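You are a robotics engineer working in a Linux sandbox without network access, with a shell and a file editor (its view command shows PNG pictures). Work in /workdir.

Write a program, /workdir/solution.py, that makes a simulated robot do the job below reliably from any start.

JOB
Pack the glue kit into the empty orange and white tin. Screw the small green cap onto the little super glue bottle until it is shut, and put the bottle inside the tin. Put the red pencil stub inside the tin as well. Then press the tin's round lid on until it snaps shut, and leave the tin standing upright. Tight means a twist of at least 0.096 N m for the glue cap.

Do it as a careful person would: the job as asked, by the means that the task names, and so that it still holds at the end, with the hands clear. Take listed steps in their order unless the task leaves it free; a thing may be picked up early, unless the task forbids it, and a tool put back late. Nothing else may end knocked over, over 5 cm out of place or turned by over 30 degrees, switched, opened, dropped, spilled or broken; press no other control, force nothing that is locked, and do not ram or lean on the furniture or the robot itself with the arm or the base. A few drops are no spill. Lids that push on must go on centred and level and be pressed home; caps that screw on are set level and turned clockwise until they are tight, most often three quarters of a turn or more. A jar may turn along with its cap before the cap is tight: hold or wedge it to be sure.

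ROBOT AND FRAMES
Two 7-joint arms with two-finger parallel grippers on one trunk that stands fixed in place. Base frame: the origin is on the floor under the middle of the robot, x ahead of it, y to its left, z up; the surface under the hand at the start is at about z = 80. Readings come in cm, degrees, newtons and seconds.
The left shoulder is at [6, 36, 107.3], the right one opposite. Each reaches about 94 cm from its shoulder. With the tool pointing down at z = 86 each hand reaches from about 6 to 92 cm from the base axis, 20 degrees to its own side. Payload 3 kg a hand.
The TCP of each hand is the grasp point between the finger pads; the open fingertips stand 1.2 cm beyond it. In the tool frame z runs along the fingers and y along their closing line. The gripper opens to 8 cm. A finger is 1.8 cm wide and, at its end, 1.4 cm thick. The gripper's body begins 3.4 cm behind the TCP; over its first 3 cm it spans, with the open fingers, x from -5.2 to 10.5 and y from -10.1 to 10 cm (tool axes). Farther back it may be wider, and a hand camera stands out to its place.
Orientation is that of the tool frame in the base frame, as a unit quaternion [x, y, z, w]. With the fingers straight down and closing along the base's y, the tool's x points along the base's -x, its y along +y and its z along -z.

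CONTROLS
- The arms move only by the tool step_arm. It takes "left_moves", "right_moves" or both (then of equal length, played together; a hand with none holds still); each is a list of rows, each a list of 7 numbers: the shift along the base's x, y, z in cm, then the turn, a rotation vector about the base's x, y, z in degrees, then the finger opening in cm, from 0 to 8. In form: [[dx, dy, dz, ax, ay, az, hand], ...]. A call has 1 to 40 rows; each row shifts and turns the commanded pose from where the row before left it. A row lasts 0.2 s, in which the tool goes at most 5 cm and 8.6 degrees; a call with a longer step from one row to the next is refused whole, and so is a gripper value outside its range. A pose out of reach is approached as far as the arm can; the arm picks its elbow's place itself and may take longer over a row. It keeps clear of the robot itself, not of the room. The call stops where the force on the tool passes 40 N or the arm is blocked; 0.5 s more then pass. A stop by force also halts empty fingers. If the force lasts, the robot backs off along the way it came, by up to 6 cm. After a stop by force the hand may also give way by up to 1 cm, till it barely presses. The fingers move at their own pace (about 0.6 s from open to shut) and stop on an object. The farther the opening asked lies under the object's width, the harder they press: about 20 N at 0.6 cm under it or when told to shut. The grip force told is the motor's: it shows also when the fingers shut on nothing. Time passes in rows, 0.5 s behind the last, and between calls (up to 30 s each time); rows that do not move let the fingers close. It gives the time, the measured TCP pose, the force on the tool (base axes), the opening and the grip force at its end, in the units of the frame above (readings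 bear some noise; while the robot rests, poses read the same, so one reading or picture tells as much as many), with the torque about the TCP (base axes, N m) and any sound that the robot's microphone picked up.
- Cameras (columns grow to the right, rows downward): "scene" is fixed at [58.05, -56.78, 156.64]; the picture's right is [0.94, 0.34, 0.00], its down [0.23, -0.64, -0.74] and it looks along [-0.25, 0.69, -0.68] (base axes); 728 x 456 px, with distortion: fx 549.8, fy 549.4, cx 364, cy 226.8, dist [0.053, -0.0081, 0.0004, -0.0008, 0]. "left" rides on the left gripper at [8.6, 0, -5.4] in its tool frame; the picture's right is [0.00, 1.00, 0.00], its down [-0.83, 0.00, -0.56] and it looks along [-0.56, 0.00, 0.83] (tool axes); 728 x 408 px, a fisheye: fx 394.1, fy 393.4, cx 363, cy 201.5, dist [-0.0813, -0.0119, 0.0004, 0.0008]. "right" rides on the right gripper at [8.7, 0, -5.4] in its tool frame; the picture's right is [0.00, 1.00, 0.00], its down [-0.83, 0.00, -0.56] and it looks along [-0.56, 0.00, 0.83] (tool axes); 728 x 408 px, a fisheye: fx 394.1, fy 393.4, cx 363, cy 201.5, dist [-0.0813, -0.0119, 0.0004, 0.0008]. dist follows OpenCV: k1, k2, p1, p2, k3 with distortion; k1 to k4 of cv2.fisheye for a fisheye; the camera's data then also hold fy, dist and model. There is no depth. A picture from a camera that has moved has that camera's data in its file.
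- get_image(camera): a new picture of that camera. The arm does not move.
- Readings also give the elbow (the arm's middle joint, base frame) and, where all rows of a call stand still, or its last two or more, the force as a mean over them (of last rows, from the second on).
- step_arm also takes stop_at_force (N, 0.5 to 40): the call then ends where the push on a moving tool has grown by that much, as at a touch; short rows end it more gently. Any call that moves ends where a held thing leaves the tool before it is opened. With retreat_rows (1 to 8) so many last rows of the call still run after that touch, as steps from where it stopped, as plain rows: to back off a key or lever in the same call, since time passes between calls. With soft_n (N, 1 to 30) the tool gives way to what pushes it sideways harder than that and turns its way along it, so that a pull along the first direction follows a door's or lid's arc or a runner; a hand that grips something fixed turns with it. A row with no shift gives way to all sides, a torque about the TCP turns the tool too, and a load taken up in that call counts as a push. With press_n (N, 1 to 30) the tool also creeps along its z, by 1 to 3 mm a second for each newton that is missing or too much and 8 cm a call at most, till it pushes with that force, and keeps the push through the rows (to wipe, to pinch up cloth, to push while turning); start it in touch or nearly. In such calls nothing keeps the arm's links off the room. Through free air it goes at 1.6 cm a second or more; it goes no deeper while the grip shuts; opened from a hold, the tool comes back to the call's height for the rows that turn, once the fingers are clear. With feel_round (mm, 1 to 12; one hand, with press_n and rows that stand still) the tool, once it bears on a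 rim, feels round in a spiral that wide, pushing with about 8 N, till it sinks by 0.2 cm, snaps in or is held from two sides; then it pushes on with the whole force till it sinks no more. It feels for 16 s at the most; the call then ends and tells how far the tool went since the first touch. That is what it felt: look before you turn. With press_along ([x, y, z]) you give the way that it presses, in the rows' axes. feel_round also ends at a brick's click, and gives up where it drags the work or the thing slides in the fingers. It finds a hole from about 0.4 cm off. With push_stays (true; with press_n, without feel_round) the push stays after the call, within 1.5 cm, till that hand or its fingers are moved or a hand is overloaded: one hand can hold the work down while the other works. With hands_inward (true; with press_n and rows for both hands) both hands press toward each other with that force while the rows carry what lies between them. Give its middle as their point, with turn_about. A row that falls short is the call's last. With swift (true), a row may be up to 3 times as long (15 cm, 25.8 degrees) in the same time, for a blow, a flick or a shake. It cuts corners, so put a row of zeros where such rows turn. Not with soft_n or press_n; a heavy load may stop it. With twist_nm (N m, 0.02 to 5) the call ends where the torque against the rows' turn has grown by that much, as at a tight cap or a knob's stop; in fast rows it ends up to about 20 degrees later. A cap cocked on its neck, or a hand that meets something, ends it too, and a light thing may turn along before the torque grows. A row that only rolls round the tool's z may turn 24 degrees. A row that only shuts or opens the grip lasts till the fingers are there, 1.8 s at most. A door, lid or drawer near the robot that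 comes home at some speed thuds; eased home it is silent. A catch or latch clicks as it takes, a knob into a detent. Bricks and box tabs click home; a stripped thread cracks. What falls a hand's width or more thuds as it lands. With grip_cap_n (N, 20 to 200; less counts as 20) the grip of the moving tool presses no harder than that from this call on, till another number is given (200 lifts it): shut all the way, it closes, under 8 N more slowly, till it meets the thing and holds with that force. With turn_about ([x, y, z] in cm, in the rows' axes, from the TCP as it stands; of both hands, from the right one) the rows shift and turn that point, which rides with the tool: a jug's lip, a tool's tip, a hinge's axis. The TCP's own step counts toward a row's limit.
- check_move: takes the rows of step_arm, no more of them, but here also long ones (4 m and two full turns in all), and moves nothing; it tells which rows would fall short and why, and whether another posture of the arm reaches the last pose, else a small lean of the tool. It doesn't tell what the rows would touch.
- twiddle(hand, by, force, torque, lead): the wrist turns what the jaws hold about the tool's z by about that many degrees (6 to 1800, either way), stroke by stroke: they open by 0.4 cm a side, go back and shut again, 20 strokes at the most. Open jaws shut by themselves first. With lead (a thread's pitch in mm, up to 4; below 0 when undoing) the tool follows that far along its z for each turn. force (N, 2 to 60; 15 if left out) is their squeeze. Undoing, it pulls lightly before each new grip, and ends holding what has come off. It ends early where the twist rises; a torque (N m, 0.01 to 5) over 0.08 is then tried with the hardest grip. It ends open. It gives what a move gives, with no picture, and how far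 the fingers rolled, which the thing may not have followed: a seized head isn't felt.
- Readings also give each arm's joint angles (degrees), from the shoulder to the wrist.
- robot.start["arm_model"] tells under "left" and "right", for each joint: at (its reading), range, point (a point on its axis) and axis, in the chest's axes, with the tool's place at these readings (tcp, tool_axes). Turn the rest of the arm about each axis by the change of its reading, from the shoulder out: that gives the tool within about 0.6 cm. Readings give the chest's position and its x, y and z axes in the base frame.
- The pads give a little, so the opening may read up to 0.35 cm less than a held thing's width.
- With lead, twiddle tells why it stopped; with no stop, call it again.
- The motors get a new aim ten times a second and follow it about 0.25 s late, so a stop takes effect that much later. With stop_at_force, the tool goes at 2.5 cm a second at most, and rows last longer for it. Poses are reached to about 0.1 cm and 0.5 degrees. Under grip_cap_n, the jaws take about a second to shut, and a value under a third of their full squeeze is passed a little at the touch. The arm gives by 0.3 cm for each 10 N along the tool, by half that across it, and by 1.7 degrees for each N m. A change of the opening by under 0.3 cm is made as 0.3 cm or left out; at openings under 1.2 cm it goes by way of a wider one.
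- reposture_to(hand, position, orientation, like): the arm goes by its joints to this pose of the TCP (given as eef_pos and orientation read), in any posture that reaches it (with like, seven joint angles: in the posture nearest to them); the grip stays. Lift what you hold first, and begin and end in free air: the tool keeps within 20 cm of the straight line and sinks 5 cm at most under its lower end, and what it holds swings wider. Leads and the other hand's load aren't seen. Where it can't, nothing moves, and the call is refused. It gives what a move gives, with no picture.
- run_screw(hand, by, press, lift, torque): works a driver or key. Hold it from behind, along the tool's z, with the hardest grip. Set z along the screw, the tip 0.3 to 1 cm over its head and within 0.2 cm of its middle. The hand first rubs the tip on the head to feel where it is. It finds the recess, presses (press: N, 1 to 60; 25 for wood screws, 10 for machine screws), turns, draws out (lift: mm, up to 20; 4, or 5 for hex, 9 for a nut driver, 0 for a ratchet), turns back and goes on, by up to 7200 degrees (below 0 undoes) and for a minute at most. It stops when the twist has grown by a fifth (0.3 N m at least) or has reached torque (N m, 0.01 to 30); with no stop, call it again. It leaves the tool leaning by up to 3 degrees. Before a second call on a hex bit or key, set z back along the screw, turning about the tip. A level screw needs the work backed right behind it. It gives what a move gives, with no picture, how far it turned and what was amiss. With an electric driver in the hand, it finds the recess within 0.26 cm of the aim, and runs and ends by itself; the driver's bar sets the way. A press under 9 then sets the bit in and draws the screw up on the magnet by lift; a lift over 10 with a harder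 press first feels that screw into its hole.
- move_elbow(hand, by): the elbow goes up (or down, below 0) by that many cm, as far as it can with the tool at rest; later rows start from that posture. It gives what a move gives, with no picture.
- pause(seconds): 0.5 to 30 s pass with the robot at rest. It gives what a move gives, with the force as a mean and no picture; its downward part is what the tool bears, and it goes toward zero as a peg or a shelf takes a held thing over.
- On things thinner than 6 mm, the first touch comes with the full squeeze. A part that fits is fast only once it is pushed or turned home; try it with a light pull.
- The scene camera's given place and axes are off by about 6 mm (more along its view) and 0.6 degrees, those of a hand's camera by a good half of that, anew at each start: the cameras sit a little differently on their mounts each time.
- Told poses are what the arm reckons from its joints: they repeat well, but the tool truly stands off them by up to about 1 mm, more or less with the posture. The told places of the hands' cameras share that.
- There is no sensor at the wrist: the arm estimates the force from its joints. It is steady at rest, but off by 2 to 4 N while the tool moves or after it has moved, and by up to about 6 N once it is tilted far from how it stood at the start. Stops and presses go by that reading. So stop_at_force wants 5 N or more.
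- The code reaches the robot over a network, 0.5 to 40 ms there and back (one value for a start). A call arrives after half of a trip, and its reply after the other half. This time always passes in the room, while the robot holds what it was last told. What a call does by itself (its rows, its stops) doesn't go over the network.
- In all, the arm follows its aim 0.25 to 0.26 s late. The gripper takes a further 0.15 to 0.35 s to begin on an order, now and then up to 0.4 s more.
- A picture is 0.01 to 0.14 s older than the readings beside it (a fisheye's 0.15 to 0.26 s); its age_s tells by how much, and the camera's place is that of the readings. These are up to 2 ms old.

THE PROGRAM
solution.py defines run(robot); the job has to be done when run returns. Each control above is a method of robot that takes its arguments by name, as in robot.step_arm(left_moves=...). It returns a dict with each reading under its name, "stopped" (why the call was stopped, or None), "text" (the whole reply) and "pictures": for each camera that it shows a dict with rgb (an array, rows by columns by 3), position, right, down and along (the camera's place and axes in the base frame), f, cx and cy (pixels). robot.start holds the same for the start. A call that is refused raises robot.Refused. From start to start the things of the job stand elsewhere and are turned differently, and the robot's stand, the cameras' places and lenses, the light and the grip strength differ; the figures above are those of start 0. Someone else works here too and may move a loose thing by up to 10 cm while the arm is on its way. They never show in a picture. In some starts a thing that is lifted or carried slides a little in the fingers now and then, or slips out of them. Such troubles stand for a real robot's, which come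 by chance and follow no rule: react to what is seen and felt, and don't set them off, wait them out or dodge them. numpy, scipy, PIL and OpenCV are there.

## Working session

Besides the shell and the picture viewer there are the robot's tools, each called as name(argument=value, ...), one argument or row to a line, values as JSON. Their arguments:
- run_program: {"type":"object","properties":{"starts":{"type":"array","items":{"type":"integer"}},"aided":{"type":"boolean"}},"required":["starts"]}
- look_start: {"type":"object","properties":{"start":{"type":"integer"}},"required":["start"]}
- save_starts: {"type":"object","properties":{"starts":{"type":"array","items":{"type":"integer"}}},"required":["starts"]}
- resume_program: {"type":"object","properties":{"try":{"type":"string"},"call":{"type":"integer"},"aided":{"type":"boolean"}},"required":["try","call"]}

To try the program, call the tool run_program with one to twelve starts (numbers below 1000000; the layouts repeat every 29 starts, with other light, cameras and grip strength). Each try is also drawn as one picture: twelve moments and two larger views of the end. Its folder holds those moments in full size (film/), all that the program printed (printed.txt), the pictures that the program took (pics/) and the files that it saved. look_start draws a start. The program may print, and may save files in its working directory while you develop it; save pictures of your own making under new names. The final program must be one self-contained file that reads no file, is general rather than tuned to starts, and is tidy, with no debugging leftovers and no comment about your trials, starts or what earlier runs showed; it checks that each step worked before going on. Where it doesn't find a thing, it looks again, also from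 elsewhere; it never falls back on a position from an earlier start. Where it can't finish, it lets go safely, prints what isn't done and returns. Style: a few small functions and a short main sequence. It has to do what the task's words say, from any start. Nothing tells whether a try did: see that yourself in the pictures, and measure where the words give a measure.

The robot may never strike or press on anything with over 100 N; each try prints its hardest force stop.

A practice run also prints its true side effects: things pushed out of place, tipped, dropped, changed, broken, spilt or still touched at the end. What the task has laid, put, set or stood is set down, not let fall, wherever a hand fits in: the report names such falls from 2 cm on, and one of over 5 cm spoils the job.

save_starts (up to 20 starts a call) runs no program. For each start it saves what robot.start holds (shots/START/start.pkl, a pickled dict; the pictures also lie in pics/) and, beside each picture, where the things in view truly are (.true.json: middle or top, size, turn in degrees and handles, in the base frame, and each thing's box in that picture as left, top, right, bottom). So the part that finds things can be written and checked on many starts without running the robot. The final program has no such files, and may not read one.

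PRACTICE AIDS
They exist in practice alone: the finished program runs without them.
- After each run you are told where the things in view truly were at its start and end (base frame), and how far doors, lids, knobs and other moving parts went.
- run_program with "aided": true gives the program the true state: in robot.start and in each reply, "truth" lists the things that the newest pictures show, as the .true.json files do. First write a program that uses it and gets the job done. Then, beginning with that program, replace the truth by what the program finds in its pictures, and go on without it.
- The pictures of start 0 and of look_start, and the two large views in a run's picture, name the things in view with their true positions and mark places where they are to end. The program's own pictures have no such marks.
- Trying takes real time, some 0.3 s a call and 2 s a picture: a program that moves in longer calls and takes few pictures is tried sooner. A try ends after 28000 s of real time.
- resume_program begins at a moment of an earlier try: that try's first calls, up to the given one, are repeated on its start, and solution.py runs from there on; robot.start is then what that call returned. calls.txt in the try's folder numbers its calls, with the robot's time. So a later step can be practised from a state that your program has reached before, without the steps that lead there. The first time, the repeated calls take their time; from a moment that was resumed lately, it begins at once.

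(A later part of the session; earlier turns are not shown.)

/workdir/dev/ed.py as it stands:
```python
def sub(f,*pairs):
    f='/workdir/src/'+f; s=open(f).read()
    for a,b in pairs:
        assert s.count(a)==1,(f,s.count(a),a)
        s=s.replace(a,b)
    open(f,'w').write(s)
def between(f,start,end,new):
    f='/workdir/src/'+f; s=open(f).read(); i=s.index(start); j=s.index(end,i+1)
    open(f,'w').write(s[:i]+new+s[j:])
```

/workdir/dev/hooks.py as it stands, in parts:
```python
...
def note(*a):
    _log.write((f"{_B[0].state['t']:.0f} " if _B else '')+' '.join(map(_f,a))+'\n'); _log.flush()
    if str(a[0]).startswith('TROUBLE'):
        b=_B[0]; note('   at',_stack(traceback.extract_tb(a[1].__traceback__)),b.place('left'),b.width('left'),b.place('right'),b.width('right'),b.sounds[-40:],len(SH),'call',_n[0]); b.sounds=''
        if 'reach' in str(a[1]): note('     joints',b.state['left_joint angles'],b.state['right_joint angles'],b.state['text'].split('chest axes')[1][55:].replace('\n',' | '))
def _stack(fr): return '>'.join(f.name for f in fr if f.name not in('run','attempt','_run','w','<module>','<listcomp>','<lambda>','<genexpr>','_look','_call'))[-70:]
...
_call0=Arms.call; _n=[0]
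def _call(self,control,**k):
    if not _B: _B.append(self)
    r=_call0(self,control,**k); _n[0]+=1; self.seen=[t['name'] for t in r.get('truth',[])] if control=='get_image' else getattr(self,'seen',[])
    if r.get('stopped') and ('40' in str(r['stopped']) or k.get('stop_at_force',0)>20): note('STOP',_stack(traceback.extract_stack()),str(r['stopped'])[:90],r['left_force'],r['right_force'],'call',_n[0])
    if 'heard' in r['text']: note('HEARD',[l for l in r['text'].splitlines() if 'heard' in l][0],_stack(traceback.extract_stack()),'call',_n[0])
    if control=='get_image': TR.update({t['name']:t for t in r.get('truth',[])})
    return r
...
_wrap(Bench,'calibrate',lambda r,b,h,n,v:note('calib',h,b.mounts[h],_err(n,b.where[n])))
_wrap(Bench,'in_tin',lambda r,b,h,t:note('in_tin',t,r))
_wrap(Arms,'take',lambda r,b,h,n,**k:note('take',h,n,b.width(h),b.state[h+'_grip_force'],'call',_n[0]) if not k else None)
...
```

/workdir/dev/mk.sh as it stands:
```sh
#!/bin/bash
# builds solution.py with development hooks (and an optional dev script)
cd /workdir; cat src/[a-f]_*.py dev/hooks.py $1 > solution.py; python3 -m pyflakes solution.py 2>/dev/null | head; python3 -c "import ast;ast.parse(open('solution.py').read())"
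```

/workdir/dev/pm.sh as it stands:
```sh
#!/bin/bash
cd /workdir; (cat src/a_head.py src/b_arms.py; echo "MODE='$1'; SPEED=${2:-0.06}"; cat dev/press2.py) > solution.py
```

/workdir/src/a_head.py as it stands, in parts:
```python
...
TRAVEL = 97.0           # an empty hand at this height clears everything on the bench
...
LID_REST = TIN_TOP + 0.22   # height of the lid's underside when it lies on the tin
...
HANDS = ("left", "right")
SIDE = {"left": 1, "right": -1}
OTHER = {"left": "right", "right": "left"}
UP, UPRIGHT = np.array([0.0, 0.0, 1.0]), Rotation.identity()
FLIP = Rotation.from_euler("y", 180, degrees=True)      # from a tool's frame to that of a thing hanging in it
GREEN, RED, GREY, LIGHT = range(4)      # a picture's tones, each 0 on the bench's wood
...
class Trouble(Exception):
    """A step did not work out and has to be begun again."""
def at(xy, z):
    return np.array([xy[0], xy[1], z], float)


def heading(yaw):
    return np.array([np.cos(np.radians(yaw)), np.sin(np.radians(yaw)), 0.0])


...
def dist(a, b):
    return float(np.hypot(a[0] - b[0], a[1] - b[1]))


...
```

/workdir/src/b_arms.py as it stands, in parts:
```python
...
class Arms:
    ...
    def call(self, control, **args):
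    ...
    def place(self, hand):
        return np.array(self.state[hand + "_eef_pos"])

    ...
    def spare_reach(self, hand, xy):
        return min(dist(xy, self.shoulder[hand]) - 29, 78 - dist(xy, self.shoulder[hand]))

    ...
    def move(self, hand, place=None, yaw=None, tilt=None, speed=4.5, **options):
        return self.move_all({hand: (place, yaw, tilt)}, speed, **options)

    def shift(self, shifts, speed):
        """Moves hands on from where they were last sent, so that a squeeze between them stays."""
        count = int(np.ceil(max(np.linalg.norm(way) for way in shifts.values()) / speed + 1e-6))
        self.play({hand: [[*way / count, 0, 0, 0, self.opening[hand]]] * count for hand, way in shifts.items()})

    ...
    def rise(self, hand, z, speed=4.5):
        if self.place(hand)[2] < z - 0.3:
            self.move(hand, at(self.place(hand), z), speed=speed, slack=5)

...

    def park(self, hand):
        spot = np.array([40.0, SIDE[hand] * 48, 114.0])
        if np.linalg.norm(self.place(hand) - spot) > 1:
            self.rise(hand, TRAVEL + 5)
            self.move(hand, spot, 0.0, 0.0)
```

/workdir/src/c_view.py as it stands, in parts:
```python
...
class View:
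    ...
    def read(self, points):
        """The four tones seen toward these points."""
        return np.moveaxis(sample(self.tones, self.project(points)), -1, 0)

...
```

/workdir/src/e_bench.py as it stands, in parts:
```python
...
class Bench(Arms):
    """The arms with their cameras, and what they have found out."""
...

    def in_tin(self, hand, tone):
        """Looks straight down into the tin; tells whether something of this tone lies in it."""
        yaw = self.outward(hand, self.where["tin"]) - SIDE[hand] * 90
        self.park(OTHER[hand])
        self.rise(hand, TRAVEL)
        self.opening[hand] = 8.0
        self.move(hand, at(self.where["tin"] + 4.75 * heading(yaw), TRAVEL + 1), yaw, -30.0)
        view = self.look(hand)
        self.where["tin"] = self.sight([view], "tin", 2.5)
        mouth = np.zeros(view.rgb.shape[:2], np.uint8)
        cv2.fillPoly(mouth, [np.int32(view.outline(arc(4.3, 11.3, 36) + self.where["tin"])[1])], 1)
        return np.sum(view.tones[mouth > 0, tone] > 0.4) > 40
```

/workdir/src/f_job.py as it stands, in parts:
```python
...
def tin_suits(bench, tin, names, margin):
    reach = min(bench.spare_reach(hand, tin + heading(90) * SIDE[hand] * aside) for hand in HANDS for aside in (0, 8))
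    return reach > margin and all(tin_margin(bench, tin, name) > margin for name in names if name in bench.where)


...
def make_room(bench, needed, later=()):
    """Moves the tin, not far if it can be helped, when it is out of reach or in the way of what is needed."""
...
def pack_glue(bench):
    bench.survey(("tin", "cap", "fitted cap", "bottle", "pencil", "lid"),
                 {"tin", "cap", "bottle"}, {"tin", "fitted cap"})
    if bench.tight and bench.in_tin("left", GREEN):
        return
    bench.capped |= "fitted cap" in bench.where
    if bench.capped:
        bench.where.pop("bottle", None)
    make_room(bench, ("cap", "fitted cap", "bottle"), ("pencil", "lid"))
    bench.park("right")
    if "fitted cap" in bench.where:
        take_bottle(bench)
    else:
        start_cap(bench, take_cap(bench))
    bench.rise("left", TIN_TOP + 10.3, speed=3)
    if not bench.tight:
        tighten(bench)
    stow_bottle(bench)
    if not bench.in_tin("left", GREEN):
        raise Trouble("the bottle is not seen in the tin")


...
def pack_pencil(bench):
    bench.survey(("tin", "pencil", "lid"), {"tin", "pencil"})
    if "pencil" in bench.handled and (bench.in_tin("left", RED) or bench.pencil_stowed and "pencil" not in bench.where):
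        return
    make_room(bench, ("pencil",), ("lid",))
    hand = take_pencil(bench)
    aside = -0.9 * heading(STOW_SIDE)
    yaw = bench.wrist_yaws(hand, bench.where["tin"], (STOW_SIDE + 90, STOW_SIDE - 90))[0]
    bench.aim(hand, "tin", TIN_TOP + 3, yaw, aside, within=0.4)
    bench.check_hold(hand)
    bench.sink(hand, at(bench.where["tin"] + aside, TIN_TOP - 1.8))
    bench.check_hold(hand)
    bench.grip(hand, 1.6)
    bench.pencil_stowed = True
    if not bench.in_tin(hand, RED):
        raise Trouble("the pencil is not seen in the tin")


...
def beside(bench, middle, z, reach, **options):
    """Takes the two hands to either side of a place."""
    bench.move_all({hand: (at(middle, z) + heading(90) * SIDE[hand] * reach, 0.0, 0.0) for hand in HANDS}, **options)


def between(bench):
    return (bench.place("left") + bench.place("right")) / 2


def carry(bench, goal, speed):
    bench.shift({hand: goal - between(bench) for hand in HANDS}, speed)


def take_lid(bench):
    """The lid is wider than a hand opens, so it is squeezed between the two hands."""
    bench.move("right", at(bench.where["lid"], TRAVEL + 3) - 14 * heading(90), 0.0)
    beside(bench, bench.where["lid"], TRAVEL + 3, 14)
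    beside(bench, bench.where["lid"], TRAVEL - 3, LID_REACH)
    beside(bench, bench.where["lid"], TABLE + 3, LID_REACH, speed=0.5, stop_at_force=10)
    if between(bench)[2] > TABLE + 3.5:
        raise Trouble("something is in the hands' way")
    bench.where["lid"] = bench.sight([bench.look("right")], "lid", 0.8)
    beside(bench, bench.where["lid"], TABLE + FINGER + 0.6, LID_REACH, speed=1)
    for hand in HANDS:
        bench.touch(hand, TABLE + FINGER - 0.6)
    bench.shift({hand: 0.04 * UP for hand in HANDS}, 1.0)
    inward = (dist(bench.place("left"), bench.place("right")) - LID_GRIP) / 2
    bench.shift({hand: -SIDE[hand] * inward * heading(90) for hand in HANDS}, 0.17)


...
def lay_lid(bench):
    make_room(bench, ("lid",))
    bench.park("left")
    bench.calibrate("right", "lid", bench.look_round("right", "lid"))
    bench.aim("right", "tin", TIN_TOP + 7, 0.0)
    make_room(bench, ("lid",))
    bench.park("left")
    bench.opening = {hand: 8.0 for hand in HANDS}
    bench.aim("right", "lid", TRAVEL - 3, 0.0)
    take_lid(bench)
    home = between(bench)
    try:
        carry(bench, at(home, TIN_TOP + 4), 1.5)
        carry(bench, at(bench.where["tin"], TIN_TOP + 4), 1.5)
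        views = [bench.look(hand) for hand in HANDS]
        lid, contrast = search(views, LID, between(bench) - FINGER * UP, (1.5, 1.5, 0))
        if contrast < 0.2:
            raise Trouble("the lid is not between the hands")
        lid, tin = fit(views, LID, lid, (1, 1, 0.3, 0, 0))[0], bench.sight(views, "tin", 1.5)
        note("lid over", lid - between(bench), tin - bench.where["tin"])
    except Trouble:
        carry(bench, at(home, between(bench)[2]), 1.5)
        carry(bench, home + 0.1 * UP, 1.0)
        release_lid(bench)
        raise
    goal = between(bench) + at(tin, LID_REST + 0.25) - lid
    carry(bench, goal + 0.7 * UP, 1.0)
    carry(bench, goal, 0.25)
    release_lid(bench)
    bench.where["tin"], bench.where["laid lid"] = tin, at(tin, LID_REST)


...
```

```bash
cd /workdir && cp -r src dev/src_049 && python3 - <<'EOF'
import sys; sys.path.insert(0,'dev')
from ed import *
sub('a_head.py',('UP, UPRIGHT =','POSTURE = [0, -40, 0, 140, 0, 80, 0]    # joint angles of a parked arm with its elbow up\nUP, UPRIGHT ='))
sub('b_arms.py',('''    def park(self, hand):
        spot = np.array([40.0, SIDE[hand] * 48, 114.0])
        if np.linalg.norm(self.place(hand) - spot) > 1:
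            self.rise(hand, TRAVEL + 5)
            self.move(hand, spot, 0.0, 0.0)
''','''    def park(self, hand):
        """Takes the empty hand aside, and sets an elbow right that has wandered and might meet the other arm."""
        spot = np.array([40.0, SIDE[hand] * 48, 114.0])
        if np.linalg.norm(self.place(hand) - spot) > 1:
            self.rise(hand, TRAVEL + 5)
            self.move(hand, spot, 0.0, 0.0)
        if abs(self.state[hand + "_joint angles"][0]) > 25:
            with contextlib.suppress(Trouble):
                self.call("reposture_to", hand=hand, position=spot.tolist(), orientation=[0, 1, 0, 0], like=POSTURE)

    def park_both(self):
        for hand in HANDS:
            self.park(hand)
'''))
sub('e_bench.py',('''    def in_tin(self, hand, tone):
        """Looks straight down into the tin; tells whether something of this tone lies in it."""
        yaw =''','''    def in_tin(self, tone):
        """Looks straight down into the tin; tells whether something of this tone lies in it."""
        def ease(hand):
            return min(self.spare_reach(hand, self.where["tin"]), 8) - 0.02 * dist(self.place(hand), self.where["tin"])

        hand = max(HANDS, key=ease)
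        yaw ='''))
sub('f_job.py',('if bench.tight and bench.in_tin("left", GREEN):','if bench.tight and bench.in_tin(GREEN):'),
('if not bench.in_tin("left", GREEN):','if not bench.in_tin(GREEN):'),
('(bench.in_tin("left", RED) or','(bench.in_tin(RED) or'),
('if not bench.in_tin(hand, RED):','if not bench.in_tin(RED):'),
('''    bench.shift({hand: goal - between(bench) for hand in HANDS}, speed)
''','''    bench.shift({hand: goal - between(bench) for hand in HANDS}, speed)
    if np.linalg.norm(between(bench) - goal) > 1.5:
        raise Trouble("the arms cannot carry the lid that way")
'''),
('''    make_room(bench, ("lid",))
    bench.park("left")
    bench.opening = {''','''    make_room(bench, ("lid",))
    bench.park_both()
    bench.opening = {'''),
('''        note("lid over", lid - between(bench), tin - bench.where["tin"])
    except Trouble:''','''        note("lid over", lid - between(bench), tin - bench.where["tin"])
        goal = between(bench) + at(tin, LID_REST + 0.25) - lid
        carry(bench, goal + 0.7 * UP, 1.0)
    except Trouble:'''),
('''    goal = between(bench) + at(tin, LID_REST + 0.25) - lid
    carry(bench, goal + 0.7 * UP, 1.0)
    carry(bench, goal, 0.25)
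''','''    carry(bench, goal, 0.25)
'''),
('''            return
    for hand in HANDS:
        bench.park(hand)
''','''            return
    bench.park_both()
'''))
EOF
sed -i "s/_wrap(Bench,'in_tin',lambda r,b,h,t:/_wrap(Bench,'in_tin',lambda r,b,t:/" dev/hooks.py
python3 - <<'EOF'
p='/workdir/dev/hooks.py'; s=open(p).read()
s=s.replace("    if control=='get_image': TR.update","    if control=='reposture_to': note('REPOSTURE',k['hand'],_was,r[k['hand']+'_joint angles'],r.get('stopped'),_stack(traceback.extract_stack()))\n    if 'out of reach' in r['text']: note('SHORT',[l for l in r['text'].splitlines() if 'out of reach' in l][0][:12],[l for l in r['text'].splitlines() if 'out of reach' in l][0][58:],_stack(traceback.extract_stack()),'call',_n[0])\n    if control=='get_image': TR.update")
s=s.replace("    r=_call0(self,control,**k);","    _was=self.state.get(k.get('hand','')+'_joint angles')\n    try: r=_call0(self,control,**k)\n    except Trouble as t: note('REFUSED',t); raise\n    pass;")
open(p,'w').write(s)
EOF
cat > dev/grid_test.py <<'EOF'

def dev_run(robot):
    b = Bench(robot)
    b.park_both()
    for lid in ([48, -18], [53, -28], [40, -33], [60, -12]):
        lid = at(lid, 80)
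        b.park_both()
        b.move("right", at(lid, TRAVEL + 3) - 14 * heading(90), 0.0)
        beside(b, lid, TRAVEL + 3, 14)
        print("lid", lid, b.state["left_joint angles"], b.state["right_joint angles"])
        for x in range(32, 76, 6):
            line = ""
            for y in range(-24, 32, 4):
                tin = np.array([x, y, 80.])
                if not tin_suits(b, tin, (), 0): line += " "; continue
                rows = {}
                for h in HANDS:
                    pts = [b.place(h)] + [at(m, z) + heading(90) * SIDE[h] * 10.3 for m, z in ((lid, 81.3), (lid, 95.7), (tin, 95.7), (tin, 93.3))]
                    rows[h + "_moves"] = [[*np.round(d, 3).tolist(), 0, 0, 0, 8] for d in np.diff(pts, axis=0)]
                t = robot.check_move(**rows)["text"]
                line += "." if "every row" in t else "M" if "meet" in t else "X"
            print(x, "|" + line + "|")
EOF
dev/mk.sh dev/grid_test.py
```

```text
(no output)
```

resume_program(
  try="runs/048_start52",
  call=328,
  aided=true,
)

```text
start 52: the program ran to its end; ended at 528 s after 326 calls; force stops 0; side effects: none; picture: runs/071_start52/film.png
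truly, at the start (base frame, cm): super glue bottle middle [67.4, 20.1, 83.9], turned 102.0 degrees; wood varnish tin middle [48.8, -5.2, 85.8], turned 73.0 degrees; pencil stub middle [41.9, -16.5, 80.4], turned 62.0 degrees; glue cap middle [57.0, 25.0, 81.4], turned -90.0 degrees; sanding block middle [67.5, -12.0, 81.5], turned -82.0 degrees; lid middle [53.0, -23.0, 80.2], turned -90.0 degrees; torn glue card middle [70.6, -29.7, 80.0], turned -15.0 degrees; bar clamp pad middle [85.6, -13.6, 81.3], slid to 0.0 (shut -0.3, open 2.8); bar clamp screw handle middle [81.4, -2.9, 81.3], turned to 0.0 degrees (shut -432.0, open 4032.0); card shim middle [83.5, -27.5, 80.0], turned -78.0 degrees
truly, at the end (base frame, cm): wood varnish tin middle [44.7, 5.8, 85.8], turned 74.0 degrees; glue cap middle [45.4, 5.1, 87.1], turned 108.0 degrees; lid middle [53.0, -23.0, 80.2], turned -90.0 degrees; torn glue card middle [70.6, -29.7, 80.0], turned -15.0 degrees; sanding block middle [67.5, -12.0, 81.5], turned -82.0 degrees; bar clamp screw handle middle [81.4, -2.9, 81.3], turned to 0.0 degrees (shut -432.0, open 4032.0); card shim middle [83.5, -27.5, 80.0], turned -78.0 degrees; card shim middle [86.0, -33.5, 80.0], turned -110.0 degrees; bar clamp pad middle [85.6, -13.6, 81.3], slid to 0.0 (shut -0.3, open 2.8); bar clamp clutch lever middle [88.1, -7.9, 81.3], turned to -0.0 degrees (shut 0.0, open 14.0); bar clamp jaw middle [89.6, -9.1, 81.3], slid to 12.25 (shut 3.0, open 32.5); maple test piece middle [69.0, -58.5, 80.9], turned -86.0 degrees; bar clamp middle [86.9, -5.8, 81.3], turned -69.0 degrees; digital caliper middle [95.4, 3.1, 80.4], turned -89.0 degrees; caliper slider middle [96.3, 10.1, 80.8], slid to 0.0 (shut 0.0, open 15.0)
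truly, parts that move: bar clamp pad slides from -3 (shut) to 28 (open) mm: 0 at the start, 0 to 0 on the way, 0 at the end; bar clamp screw handle turns from -432 (shut) to 4032 (open) degrees: 0 at the start, 0 to 0 on the way, 0 at the end; bar clamp clutch lever turns from 0 (shut) to 14 (open) degrees: -0 at the start, -0 to -0 on the way, -0 at the end; bar clamp jaw slides from 30 (shut) to 325 (open) mm: 122.5 at the start, 122.5 to 122.5 on the way, 122.5 at the end; caliper slider slides from 0 (shut) to 150 (open) mm: 0 at the start, 0 to 0 on the way, 0 at the end
lid [ 48. -18.  80.] [16.6, 10.9, 27.9, 117.0, -6.1, 53.3, 47.9] [3.6, -15.8, 1.8, 147.5, 0.8, 48.6, 4.8]
32 |   .......    |
38 |..............|
44 |..............|
50 |..............|
56 | ...........  |
62 |  .........   |
68 |    .....     |
74 |      .       |
lid [ 53. -28.  80.] [25.9, 30.2, 25.7, 89.8, -14.2, 63.3, 54.8] [-0.1, -7.5, -7.1, 138.6, -1.1, 48.3, -6.4]
32 |   .......    |
38 |..............|
44 |..............|
50 |..............|
56 | ...........  |
62 |  .........   |
68 |    .....     |
74 |      .       |
lid [ 40. -33.  80.] [26.4, 25.0, 36.4, 100.7, -17.0, 60.1, 69.1] [-6.1, -29.3, -12.3, 158.3, -7.7, 50.6, -12.0]
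32 |   .......    |
38 |..............|
44 |..............|
50 |..............|
56 | ...........  |
62 |  .........   |
68 |    .....     |
74 |      .       |
lid [ 60. -12.  80.] [15.2, 20.2, 18.7, 103.2, -7.7, 57.9, 37.0] [5.8, 4.8, 4.9, 123.6, -0.3, 51.4, 10.5]
32 |   .......    |
38 |..............|
44 |..............|
50 |..............|
56 | ...........  |
62 |  .........   |
68 |    .....     |
74 |      .       |
```

```bash
cd /workdir && dev/mk.sh
```

```text
(no output)
```

run_program(
  starts=[52,56,74,75,76,77,78,79,80,81,82,83],
  aided=true,
)

```text
start 52: the program ran to its end; ended at 507 s after 363 calls; force stops 0; side effects: none; picture: runs/072_start52/film.png
truly, at the start (base frame, cm): super glue bottle middle [67.4, 20.1, 83.9], turned 102.0 degrees; wood varnish tin middle [48.8, -5.2, 85.8], turned 73.0 degrees; pencil stub middle [41.9, -16.5, 80.4], turned 62.0 degrees; glue cap middle [57.0, 25.0, 81.4], turned -90.0 degrees; sanding block middle [67.5, -12.0, 81.5], turned -82.0 degrees; lid middle [53.0, -23.0, 80.2], turned -90.0 degrees; torn glue card middle [70.6, -29.7, 80.0], turned -15.0 degrees; bar clamp pad middle [85.6, -13.6, 81.3], slid to 0.0 (shut -0.3, open 2.8); bar clamp screw handle middle [81.4, -2.9, 81.3], turned to 0.0 degrees (shut -432.0, open 4032.0); card shim middle [83.5, -27.5, 80.0], turned -78.0 degrees
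truly, at the end (base frame, cm): wood varnish tin middle [44.9, 5.7, 85.8], turned 74.0 degrees
truly, parts that move: bar clamp pad slides from -3 (shut) to 28 (open) mm: 0 at the start, 0 to 0 on the way, 0 at the end; bar clamp screw handle turns from -432 (shut) to 4032 (open) degrees: 0 at the start, 0 to 0 on the way, 0 at the end; bar clamp clutch lever turns from 0 (shut) to 14 (open) degrees: -0 at the start, -0 to -0 on the way, -0 at the end; bar clamp jaw slides from 30 (shut) to 325 (open) mm: 122.5 at the start, 122.5 to 122.5 on the way, 122.5 at the end; caliper slider slides from 0 (shut) to 150 (open) mm: 0 at the start, 0 to 0 on the way, 0 at the end; caliper power button slides from 0 (shut) to 1 (open) mm: -0 at the start, -0 to -0 on the way, -0 at the end; caliper zero button slides from 0 (shut) to 1 (open) mm: -0 at the start, -0 to -0 on the way, -0 at the end
Beginning pack_pencil again because the pencil is not seen in the tin.

start 56: the program ran to its end; ended at 456 s after 321 calls; force stops 0; side effects: none; picture: runs/072_start56/film.png
truly, at the start (base frame, cm): super glue bottle middle [50.6, 32.6, 83.9], turned 38.0 degrees; wood varnish tin middle [63.9, 20.0, 85.8], turned -93.0 degrees; pencil stub middle [57.7, 1.8, 80.4], turned -146.0 degrees; sanding block middle [62.5, -17.0, 81.5], turned -82.0 degrees; bar clamp screw handle middle [76.4, -7.9, 81.3], turned to 0.0 degrees (shut -432.0, open 4032.0); bar clamp clutch lever middle [83.1, -12.9, 81.3], turned to -0.0 degrees (shut 0.0, open 14.0); bar clamp pad middle [80.6, -18.6, 81.3], slid to 0.0 (shut -0.3, open 2.8); bar clamp jaw middle [84.6, -14.1, 81.3], slid to 12.25 (shut 3.0, open 32.5); glue cap middle [52.0, 20.0, 81.4], turned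 -90.0 degrees; bar clamp middle [81.9, -10.8, 81.3], turned -68.0 degrees; pine spacer block middle [76.5, 35.0, 80.9], turned -10.0 degrees; digital caliper middle [90.4, -1.9, 80.4], turned -89.0 degrees; lid middle [48.0, -28.0, 80.2], turned -90.0 degrees; caliper slider middle [91.3, 5.2, 80.8], slid to 0.0 (shut 0.0, open 15.0)
truly, at the end (base frame, cm): wood varnish tin middle [55.8, 21.1, 85.8], turned -95.0 degrees; lid middle [55.8, 21.1, 91.9], turned -90.0 degrees; maple test piece middle [64.0, -63.5, 80.9], turned -86.0 degrees; torn glue card middle [65.6, -34.7, 80.0], turned -15.0 degrees
truly, parts that move: bar clamp screw handle turns from -432 (shut) to 4032 (open) degrees: 0 at the start, 0 to 0 on the way, 0 at the end; bar clamp clutch lever turns from 0 (shut) to 14 (open) degrees: -0 at the start, -0 to -0 on the way, -0 at the end; bar clamp pad slides from -3 (shut) to 28 (open) mm: 0 at the start, 0 to 0 on the way, 0 at the end; bar clamp jaw slides from 30 (shut) to 325 (open) mm: 122.5 at the start, 122.5 to 122.5 on the way, 122.5 at the end; caliper slider slides from 0 (shut) to 150 (open) mm: 0 at the start, 0 to 0 on the way, 0 at the end; caliper power button slides from 0 (shut) to 1 (open) mm: -0 at the start, -0 to -0 on the way, -0 at the end; caliper zero button slides from 0 (shut) to 1 (open) mm: -0 at the start, -0 to -0 on the way, -0 at the end

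start 74: the program ran to its end; ended at 447 s after 311 calls; force stops 0; side effects: none; picture: runs/072_start74/film.png
truly, at the start (base frame, cm): super glue bottle middle [72.2, 34.9, 83.9], turned -65.0 degrees; wood varnish tin middle [46.8, 19.1, 85.8], turned -57.0 degrees; pencil stub middle [40.7, 4.9, 80.4], turned -51.0 degrees; sanding block middle [62.5, -7.0, 81.5], turned -82.0 degrees; lid middle [48.0, -18.0, 80.2], turned -90.0 degrees
truly, at the end (base frame, cm): wood varnish tin middle [40.0, 20.1, 85.8], turned -59.0 degrees; lid middle [40.0, 20.1, 91.9], turned -91.0 degrees; maple test piece middle [64.0, -53.5, 80.9], turned -86.0 degrees
truly, parts that move: bar clamp screw handle turns from -432 (shut) to 4032 (open) degrees: 0 at the start, 0 to 0 on the way, 0 at the end; bar clamp pad slides from -3 (shut) to 28 (open) mm: 0 at the start, 0 to 0 on the way, 0 at the end; bar clamp clutch lever turns from 0 (shut) to 14 (open) degrees: -0 at the start, -0 to -0 on the way, -0 at the end; bar clamp jaw slides from 30 (shut) to 325 (open) mm: 122.5 at the start, 122.5 to 122.5 on the way, 122.5 at the end; caliper slider slides from 0 (shut) to 150 (open) mm: 0 at the start, 0 to 0 on the way, 0 at the end; caliper power button slides from 0 (shut) to 1 (open) mm: -0 at the start, -0 to -0 on the way, -0 at the end; caliper zero button slides from 0 (shut) to 1 (open) mm: -0 at the start, -0 to -0 on the way, -0 at the end

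start 75: the program ran to its end; ended at 432 s after 296 calls; force stops 0; side effects: none; picture: runs/072_start75/film.png
truly, at the start (base frame, cm): super glue bottle middle [65.8, 6.8, 83.9], turned -138.0 degrees; wood varnish tin middle [45.5, 11.9, 85.8], turned 163.0 degrees; pencil stub middle [43.5, -29.5, 80.4], turned -175.0 degrees; glue cap middle [57.0, 25.0, 81.4], turned -90.0 degrees; lid middle [53.0, -23.0, 80.2], turned -90.0 degrees
truly, at the end (base frame, cm): wood varnish tin middle [45.8, 11.7, 85.8], turned 163.0 degrees; lid middle [45.8, 11.7, 91.9], turned -90.0 degrees
truly, parts that move: bar clamp pad slides from -3 (shut) to 28 (open) mm: 0 at the start, 0 to 0 on the way, 0 at the end; bar clamp screw handle turns from -432 (shut) to 4032 (open) degrees: 0 at the start, 0 to 0 on the way, 0 at the end; bar clamp clutch lever turns from 0 (shut) to 14 (open) degrees: -0 at the start, -0 to -0 on the way, -0 at the end; bar clamp jaw slides from 30 (shut) to 325 (open) mm: 122.5 at the start, 122.5 to 122.5 on the way, 122.5 at the end; caliper slider slides from 0 (shut) to 150 (open) mm: 0 at the start, 0 to 0 on the way, 0 at the end; caliper power button slides from 0 (shut) to 1 (open) mm: -0 at the start, -0 to -0 on the way, -0 at the end; caliper zero button slides from 0 (shut) to 1 (open) mm: -0 at the start, -0 to -0 on the way, -0 at the end

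start 76: the program ran to its end; ended at 439 s after 310 calls; force stops 0; side effects: none; picture: runs/072_start76/film.png
truly, at the start (base frame, cm): super glue bottle middle [48.3, 37.8, 83.9], turned 97.0 degrees; wood varnish tin middle [48.1, 0.9, 85.8], turned 3.0 degrees; pencil stub middle [55.9, -6.1, 80.4], turned -79.0 degrees; glue cap middle [52.0, 25.0, 81.4], turned -90.0 degrees; pine spacer block middle [76.5, 40.0, 80.9], turned -10.0 degrees; lid middle [48.0, -23.0, 80.2], turned -90.0 degrees
truly, at the end (base frame, cm): wood varnish tin middle [48.5, 8.1, 85.8], turned 3.0 degrees; maple test piece middle [64.0, -58.5, 80.9], turned -86.0 degrees
truly, parts that move: bar clamp screw handle turns from -432 (shut) to 4032 (open) degrees: 0 at the start, 0 to 0 on the way, 0 at the end; bar clamp pad slides from -3 (shut) to 28 (open) mm: 0 at the start, 0 to 0 on the way, 0 at the end; bar clamp clutch lever turns from 0 (shut) to 14 (open) degrees: -0 at the start, -0 to -0 on the way, -0 at the end; bar clamp jaw slides from 30 (shut) to 325 (open) mm: 122.5 at the start, 122.5 to 122.5 on the way, 122.5 at the end; caliper slider slides from 0 (shut) to 150 (open) mm: 0 at the start, 0 to 0 on the way, 0 at the end; caliper power button slides from 0 (shut) to 1 (open) mm: -0 at the start, -0 to -0 on the way, -0 at the end; caliper zero button slides from 0 (shut) to 1 (open) mm: -0 at the start, -0 to -0 on the way, -0 at the end

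start 77: the program ran to its end; ended at 406 s after 287 calls; force stops 0; side effects: none; picture: runs/072_start77/film.png
truly, at the start (base frame, cm): super glue bottle middle [69.2, 26.7, 83.9], turned 66.0 degrees; wood varnish tin middle [37.4, 11.3, 85.8], turned 42.0 degrees; pencil stub middle [36.2, -31.3, 80.4], turned -81.0 degrees; sanding block middle [62.5, -17.0, 81.5], turned -82.0 degrees; lid middle [48.0, -28.0, 80.2], turned -90.0 degrees; bar clamp screw handle middle [76.4, -7.9, 81.3], turned to 0.0 degrees (shut -432.0, open 4032.0); torn glue card middle [65.6, -34.7, 80.0], turned -15.0 degrees; bar clamp pad middle [80.6, -18.6, 81.3], slid to 0.0 (shut -0.3, open 2.8); bar clamp clutch lever middle [83.1, -12.9, 81.3], turned to -0.0 degrees (shut 0.0, open 14.0); glue cap middle [52.0, 20.0, 81.4], turned -90.0 degrees; bar clamp jaw middle [84.6, -14.1, 81.3], slid to 12.25 (shut 3.0, open 32.5); card shim middle [78.5, -32.5, 80.0], turned -78.0 degrees
truly, at the end (base frame, cm): super glue bottle middle [38.2, 10.7, 84.3], turned 136.0 degrees; wood varnish tin middle [37.5, 11.4, 85.8], turned 42.0 degrees; lid middle [37.5, 11.4, 91.9], turned -90.0 degrees; maple test piece middle [64.0, -63.5, 80.9], turned -86.0 degrees; torn glue card middle [65.6, -34.7, 80.0], turned -15.0 degrees
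truly, parts that move: bar clamp screw handle turns from -432 (shut) to 4032 (open) degrees: 0 at the start, 0 to 0 on the way, 0 at the end; bar clamp pad slides from -3 (shut) to 28 (open) mm: 0 at the start, 0 to 0 on the way, 0 at the end; bar clamp clutch lever turns from 0 (shut) to 14 (open) degrees: -0 at the start, -0 to -0 on the way, -0 at the end; bar clamp jaw slides from 30 (shut) to 325 (open) mm: 122.5 at the start, 122.5 to 122.5 on the way, 122.5 at the end; caliper slider slides from 0 (shut) to 150 (open) mm: 0 at the start, 0 to 0 on the way, 0 at the end

start 78: the program ran to its end; ended at 442 s after 311 calls; force stops 0; side effects: none; picture: runs/072_start78/film.png
truly, at the start (base frame, cm): super glue bottle middle [63.3, -0.8, 83.9], turned 158.0 degrees; wood varnish tin middle [54.6, 3.1, 85.8], turned 94.0 degrees; pencil stub middle [49.2, -12.4, 80.4], turned -162.0 degrees; glue cap middle [52.0, 20.0, 81.4], turned -90.0 degrees; lid middle [48.0, -28.0, 80.2], turned -90.0 degrees; sanding block middle [62.5, -17.0, 81.5], turned -82.0 degrees; torn glue card middle [65.6, -34.7, 80.0], turned -15.0 degrees
truly, at the end (base frame, cm): super glue bottle middle [44.6, 5.1, 84.3], turned -146.0 degrees; wood varnish tin middle [44.0, 5.8, 85.8], turned 91.0 degrees; maple test piece middle [64.0, -63.5, 80.9], turned -86.0 degrees; torn glue card middle [65.6, -34.7, 80.0], turned -15.0 degrees
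truly, parts that move: bar clamp pad slides from -3 (shut) to 28 (open) mm: 0 at the start, 0 to 0 on the way, 0 at the end; bar clamp screw handle turns from -432 (shut) to 4032 (open) degrees: 0 at the start, 0 to 0 on the way, 0 at the end; bar clamp clutch lever turns from 0 (shut) to 14 (open) degrees: -0 at the start, -0 to -0 on the way, -0 at the end; bar clamp jaw slides from 30 (shut) to 325 (open) mm: 122.5 at the start, 122.5 to 122.5 on the way, 122.5 at the end; caliper slider slides from 0 (shut) to 150 (open) mm: 0 at the start, 0 to 0 on the way, 0 at the end; caliper power button slides from 0 (shut) to 1 (open) mm: -0 at the start, -0 to -0 on the way, -0 at the end; caliper zero button slides from 0 (shut) to 1 (open) mm: -0 at the start, -0 to -0 on the way, -0 at the end

start 79: the program ran to its end; ended at 409 s after 293 calls; force stops 0; side effects: none; picture: runs/072_start79/film.png
truly, at the start (base frame, cm): super glue bottle middle [56.5, 11.1, 83.9], turned -85.0 degrees; wood varnish tin middle [37.2, -4.0, 85.8], turned 38.0 degrees; pencil stub middle [55.4, -29.9, 80.4], turned -66.0 degrees; lid middle [48.0, -28.0, 80.2], turned -90.0 degrees; glue cap middle [52.0, 20.0, 81.4], turned -90.0 degrees; sanding block middle [62.5, -17.0, 81.5], turned -82.0 degrees; pine spacer block middle [76.5, 35.0, 80.9], turned -10.0 degrees; torn glue card middle [65.6, -34.7, 80.0], turned -15.0 degrees
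truly, at the end (base frame, cm): wood varnish tin middle [37.3, -4.1, 85.8], turned 38.0 degrees; maple test piece middle [64.0, -63.5, 80.9], turned -86.0 degrees; torn glue card middle [65.6, -34.7, 80.0], turned -15.0 degrees
truly, parts that move: bar clamp pad slides from -3 (shut) to 28 (open) mm: 0 at the start, 0 to 0 on the way, 0 at the end; bar clamp screw handle turns from -432 (shut) to 4032 (open) degrees: 0 at the start, 0 to 0 on the way, 0 at the end; bar clamp clutch lever turns from 0 (shut) to 14 (open) degrees: -0 at the start, -0 to -0 on the way, -0 at the end; bar clamp jaw slides from 30 (shut) to 325 (open) mm: 122.5 at the start, 122.5 to 122.5 on the way, 122.5 at the end; caliper slider slides from 0 (shut) to 150 (open) mm: 0 at the start, 0 to 0 on the way, 0 at the end; caliper power button slides from 0 (shut) to 1 (open) mm: -0 at the start, -0 to -0 on the way, -0 at the end; caliper zero button slides from 0 (shut) to 1 (open) mm: -0 at the start, -0 to -0 on the way, -0 at the end

start 80: the program ran to its end; ended at 449 s after 307 calls; force stops 0; side effects: none; picture: runs/072_start80/film.png
truly, at the start (base frame, cm): super glue bottle middle [59.3, 24.3, 83.9], turned -114.0 degrees; wood varnish tin middle [56.7, 14.7, 85.8], turned -108.0 degrees; pencil stub middle [46.2, 8.3, 80.4], turned 94.0 degrees; sanding block middle [62.5, -12.0, 81.5], turned -82.0 degrees; bar clamp screw handle middle [76.4, -2.9, 81.3], turned to 0.0 degrees (shut -432.0, open 4032.0); bar clamp pad middle [80.6, -13.6, 81.3], slid to 0.0 (shut -0.3, open 2.8); bar clamp clutch lever middle [83.1, -7.9, 81.3], turned to -0.0 degrees (shut 0.0, open 14.0); bar clamp jaw middle [84.6, -9.1, 81.3], slid to 12.25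 (shut 3.0, open 32.5); bar clamp middle [81.9, -5.8, 81.3], turned -68.0 degrees; torn glue card middle [65.6, -29.7, 80.0], turned -15.0 degrees; lid middle [48.0, -23.0, 80.2], turned -90.0 degrees; card shim middle [78.5, -27.5, 80.0], turned -78.0 degrees; digital caliper middle [90.4, 3.1, 80.4], turned -89.0 degrees; glue cap middle [52.0, 25.0, 81.4], turned -90.0 degrees
truly, at the end (base frame, cm): wood varnish tin middle [64.0, 1.7, 85.8], turned -107.0 degrees; maple test piece middle [64.0, -58.5, 80.9], turned -86.0 degrees
truly, parts that move: bar clamp screw handle turns from -432 (shut) to 4032 (open) degrees: 0 at the start, 0 to 0 on the way, 0 at the end; bar clamp pad slides from -3 (shut) to 28 (open) mm: 0 at the start, 0 to 0 on the way, 0 at the end; bar clamp clutch lever turns from 0 (shut) to 14 (open) degrees: -0 at the start, -0 to -0 on the way, -0 at the end; bar clamp jaw slides from 30 (shut) to 325 (open) mm: 122.5 at the start, 122.5 to 122.5 on the way, 122.5 at the end; caliper slider slides from 0 (shut) to 150 (open) mm: 0 at the start, 0 to 0 on the way, 0 at the end; caliper power button slides from 0 (shut) to 1 (open) mm: -0 at the start, -0 to -0 on the way, -0 at the end; caliper zero button slides from 0 (shut) to 1 (open) mm: -0 at the start, -0 to -0 on the way, -0 at the end

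start 81: the program ran to its end; ended at 453 s after 322 calls; force stops 0; side effects: none; picture: runs/072_start81/film.png
truly, at the start (base frame, cm): super glue bottle middle [67.4, 20.1, 83.9], turned 102.0 degrees; wood varnish tin middle [48.8, -5.2, 85.8], turned 73.0 degrees; pencil stub middle [41.9, -16.5, 80.4], turned 62.0 degrees; glue cap middle [57.0, 25.0, 81.4], turned -90.0 degrees; sanding block middle [67.5, -12.0, 81.5], turned -82.0 degrees; lid middle [53.0, -23.0, 80.2], turned -90.0 degrees; torn glue card middle [70.6, -29.7, 80.0], turned -15.0 degrees
truly, at the end (base frame, cm): wood varnish tin middle [44.6, 5.7, 85.8], turned 71.0 degrees
truly, parts that move: bar clamp screw handle turns from -432 (shut) to 4032 (open) degrees: 0 at the start, 0 to 0 on the way, 0 at the end; bar clamp pad slides from -3 (shut) to 28 (open) mm: 0 at the start, 0 to 0 on the way, 0 at the end; bar clamp clutch lever turns from 0 (shut) to 14 (open) degrees: -0 at the start, -0 to -0 on the way, -0 at the end; bar clamp jaw slides from 30 (shut) to 325 (open) mm: 122.5 at the start, 122.5 to 122.5 on the way, 122.5 at the end; caliper slider slides from 0 (shut) to 150 (open) mm: 0 at the start, 0 to 0 on the way, 0 at the end; caliper power button slides from 0 (shut) to 1 (open) mm: -0 at the start, -0 to -0 on the way, -0 at the end; caliper zero button slides from 0 (shut) to 1 (open) mm: -0 at the start, -0 to -0 on the way, -0 at the end

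start 82: the program ran to its end; ended at 418 s after 285 calls; force stops 0; side effects: none; picture: runs/072_start82/film.png
truly, at the start (base frame, cm): super glue bottle middle [68.4, 14.2, 83.9], turned -30.0 degrees; wood varnish tin middle [43.4, 14.0, 85.8], turned 4.0 degrees; pencil stub middle [47.8, -7.3, 80.4], turned -170.0 degrees; glue cap middle [57.0, 30.0, 81.4], turned -90.0 degrees; sanding block middle [67.5, -7.0, 81.5], turned -82.0 degrees; lid middle [53.0, -18.0, 80.2], turned -90.0 degrees; torn glue card middle [70.6, -24.7, 80.0], turned -15.0 degrees
truly, at the end (base frame, cm): wood varnish tin middle [43.5, 14.2, 85.8], turned 4.0 degrees; lid middle [43.5, 14.2, 91.9], turned -91.0 degrees; glue cap middle [44.3, 13.5, 87.1], turned 74.0 degrees; maple test piece middle [69.0, -53.5, 80.9], turned -86.0 degrees
truly, parts that move: bar clamp screw handle turns from -432 (shut) to 4032 (open) degrees: 0 at the start, 0 to 0 on the way, 0 at the end; bar clamp pad slides from -3 (shut) to 28 (open) mm: 0 at the start, 0 to 0 on the way, 0 at the end; bar clamp clutch lever turns from 0 (shut) to 14 (open) degrees: -0 at the start, -0 to -0 on the way, -0 at the end; bar clamp jaw slides from 30 (shut) to 325 (open) mm: 122.5 at the start, 122.5 to 122.5 on the way, 122.5 at the end; caliper slider slides from 0 (shut) to 150 (open) mm: 0 at the start, 0 to 0 on the way, 0 at the end; caliper zero button slides from 0 (shut) to 1 (open) mm: -0 at the start, -0 to -0 on the way, -0 at the end; caliper power button slides from 0 (shut) to 1 (open) mm: -0 at the start, -0 to -0 on the way, -0 at the end

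start 83: the program ran to its end; ended at 430 s after 303 calls; force stops 0; side effects: none; picture: runs/072_start83/film.png
truly, at the start (base frame, cm): super glue bottle middle [64.2, 17.2, 83.9], turned -38.0 degrees; wood varnish tin middle [49.1, 13.7, 85.8], turned -81.0 degrees; pencil stub middle [47.4, 0.8, 80.4], turned -11.0 degrees; sanding block middle [62.5, -7.0, 81.5], turned -82.0 degrees; lid middle [48.0, -18.0, 80.2], turned -90.0 degrees; torn glue card middle [65.6, -24.7, 80.0], turned -15.0 degrees; glue cap middle [52.0, 30.0, 81.4], turned -90.0 degrees; bar clamp screw handle middle [76.4, 2.1, 81.3], turned to 0.0 degrees (shut -432.0, open 4032.0); bar clamp pad middle [80.6, -8.6, 81.3], slid to 0.0 (shut -0.3, open 2.8); card shim middle [78.5, -22.5, 80.0], turned -78.0 degrees; bar clamp clutch lever middle [83.1, -2.9, 81.3], turned to -0.0 degrees (shut 0.0, open 14.0); bar clamp jaw middle [84.6, -4.1, 81.3], slid to 12.25 (shut 3.0, open 32.5); pine spacer block middle [76.5, 45.0, 80.9], turned -10.0 degrees; bar clamp middle [81.9, -0.8, 81.3], turned -68.0 degrees; card shim middle [81.0, -28.5, 80.0], turned -110.0 degrees
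truly, at the end (base frame, cm): super glue bottle middle [41.9, 18.1, 84.3], turned 20.0 degrees; wood varnish tin middle [41.3, 18.8, 85.8], turned -82.0 degrees; lid middle [41.3, 18.8, 91.9], turned -91.0 degrees; glue cap middle [41.9, 18.1, 87.1], turned 135.0 degrees; maple test piece middle [64.0, -53.5, 80.9], turned -86.0 degrees
truly, parts that move: bar clamp screw handle turns from -432 (shut) to 4032 (open) degrees: 0 at the start, 0 to 0 on the way, 0 at the end; bar clamp pad slides from -3 (shut) to 28 (open) mm: 0 at the start, 0 to 0 on the way, 0 at the end; bar clamp clutch lever turns from 0 (shut) to 14 (open) degrees: -0 at the start, -0 to -0 on the way, -0 at the end; bar clamp jaw slides from 30 (shut) to 325 (open) mm: 122.5 at the start, 122.5 to 122.5 on the way, 122.5 at the end; caliper slider slides from 0 (shut) to 150 (open) mm: 0 at the start, 0 to 0 on the way, 0 at the end; caliper power button slides from 0 (shut) to 1 (open) mm: -0 at the start, -0 to -0 on the way, -0 at the end; caliper zero button slides from 0 (shut) to 1 (open) mm: -0 at the start, -0 to -0 on the way, -0 at the end
```

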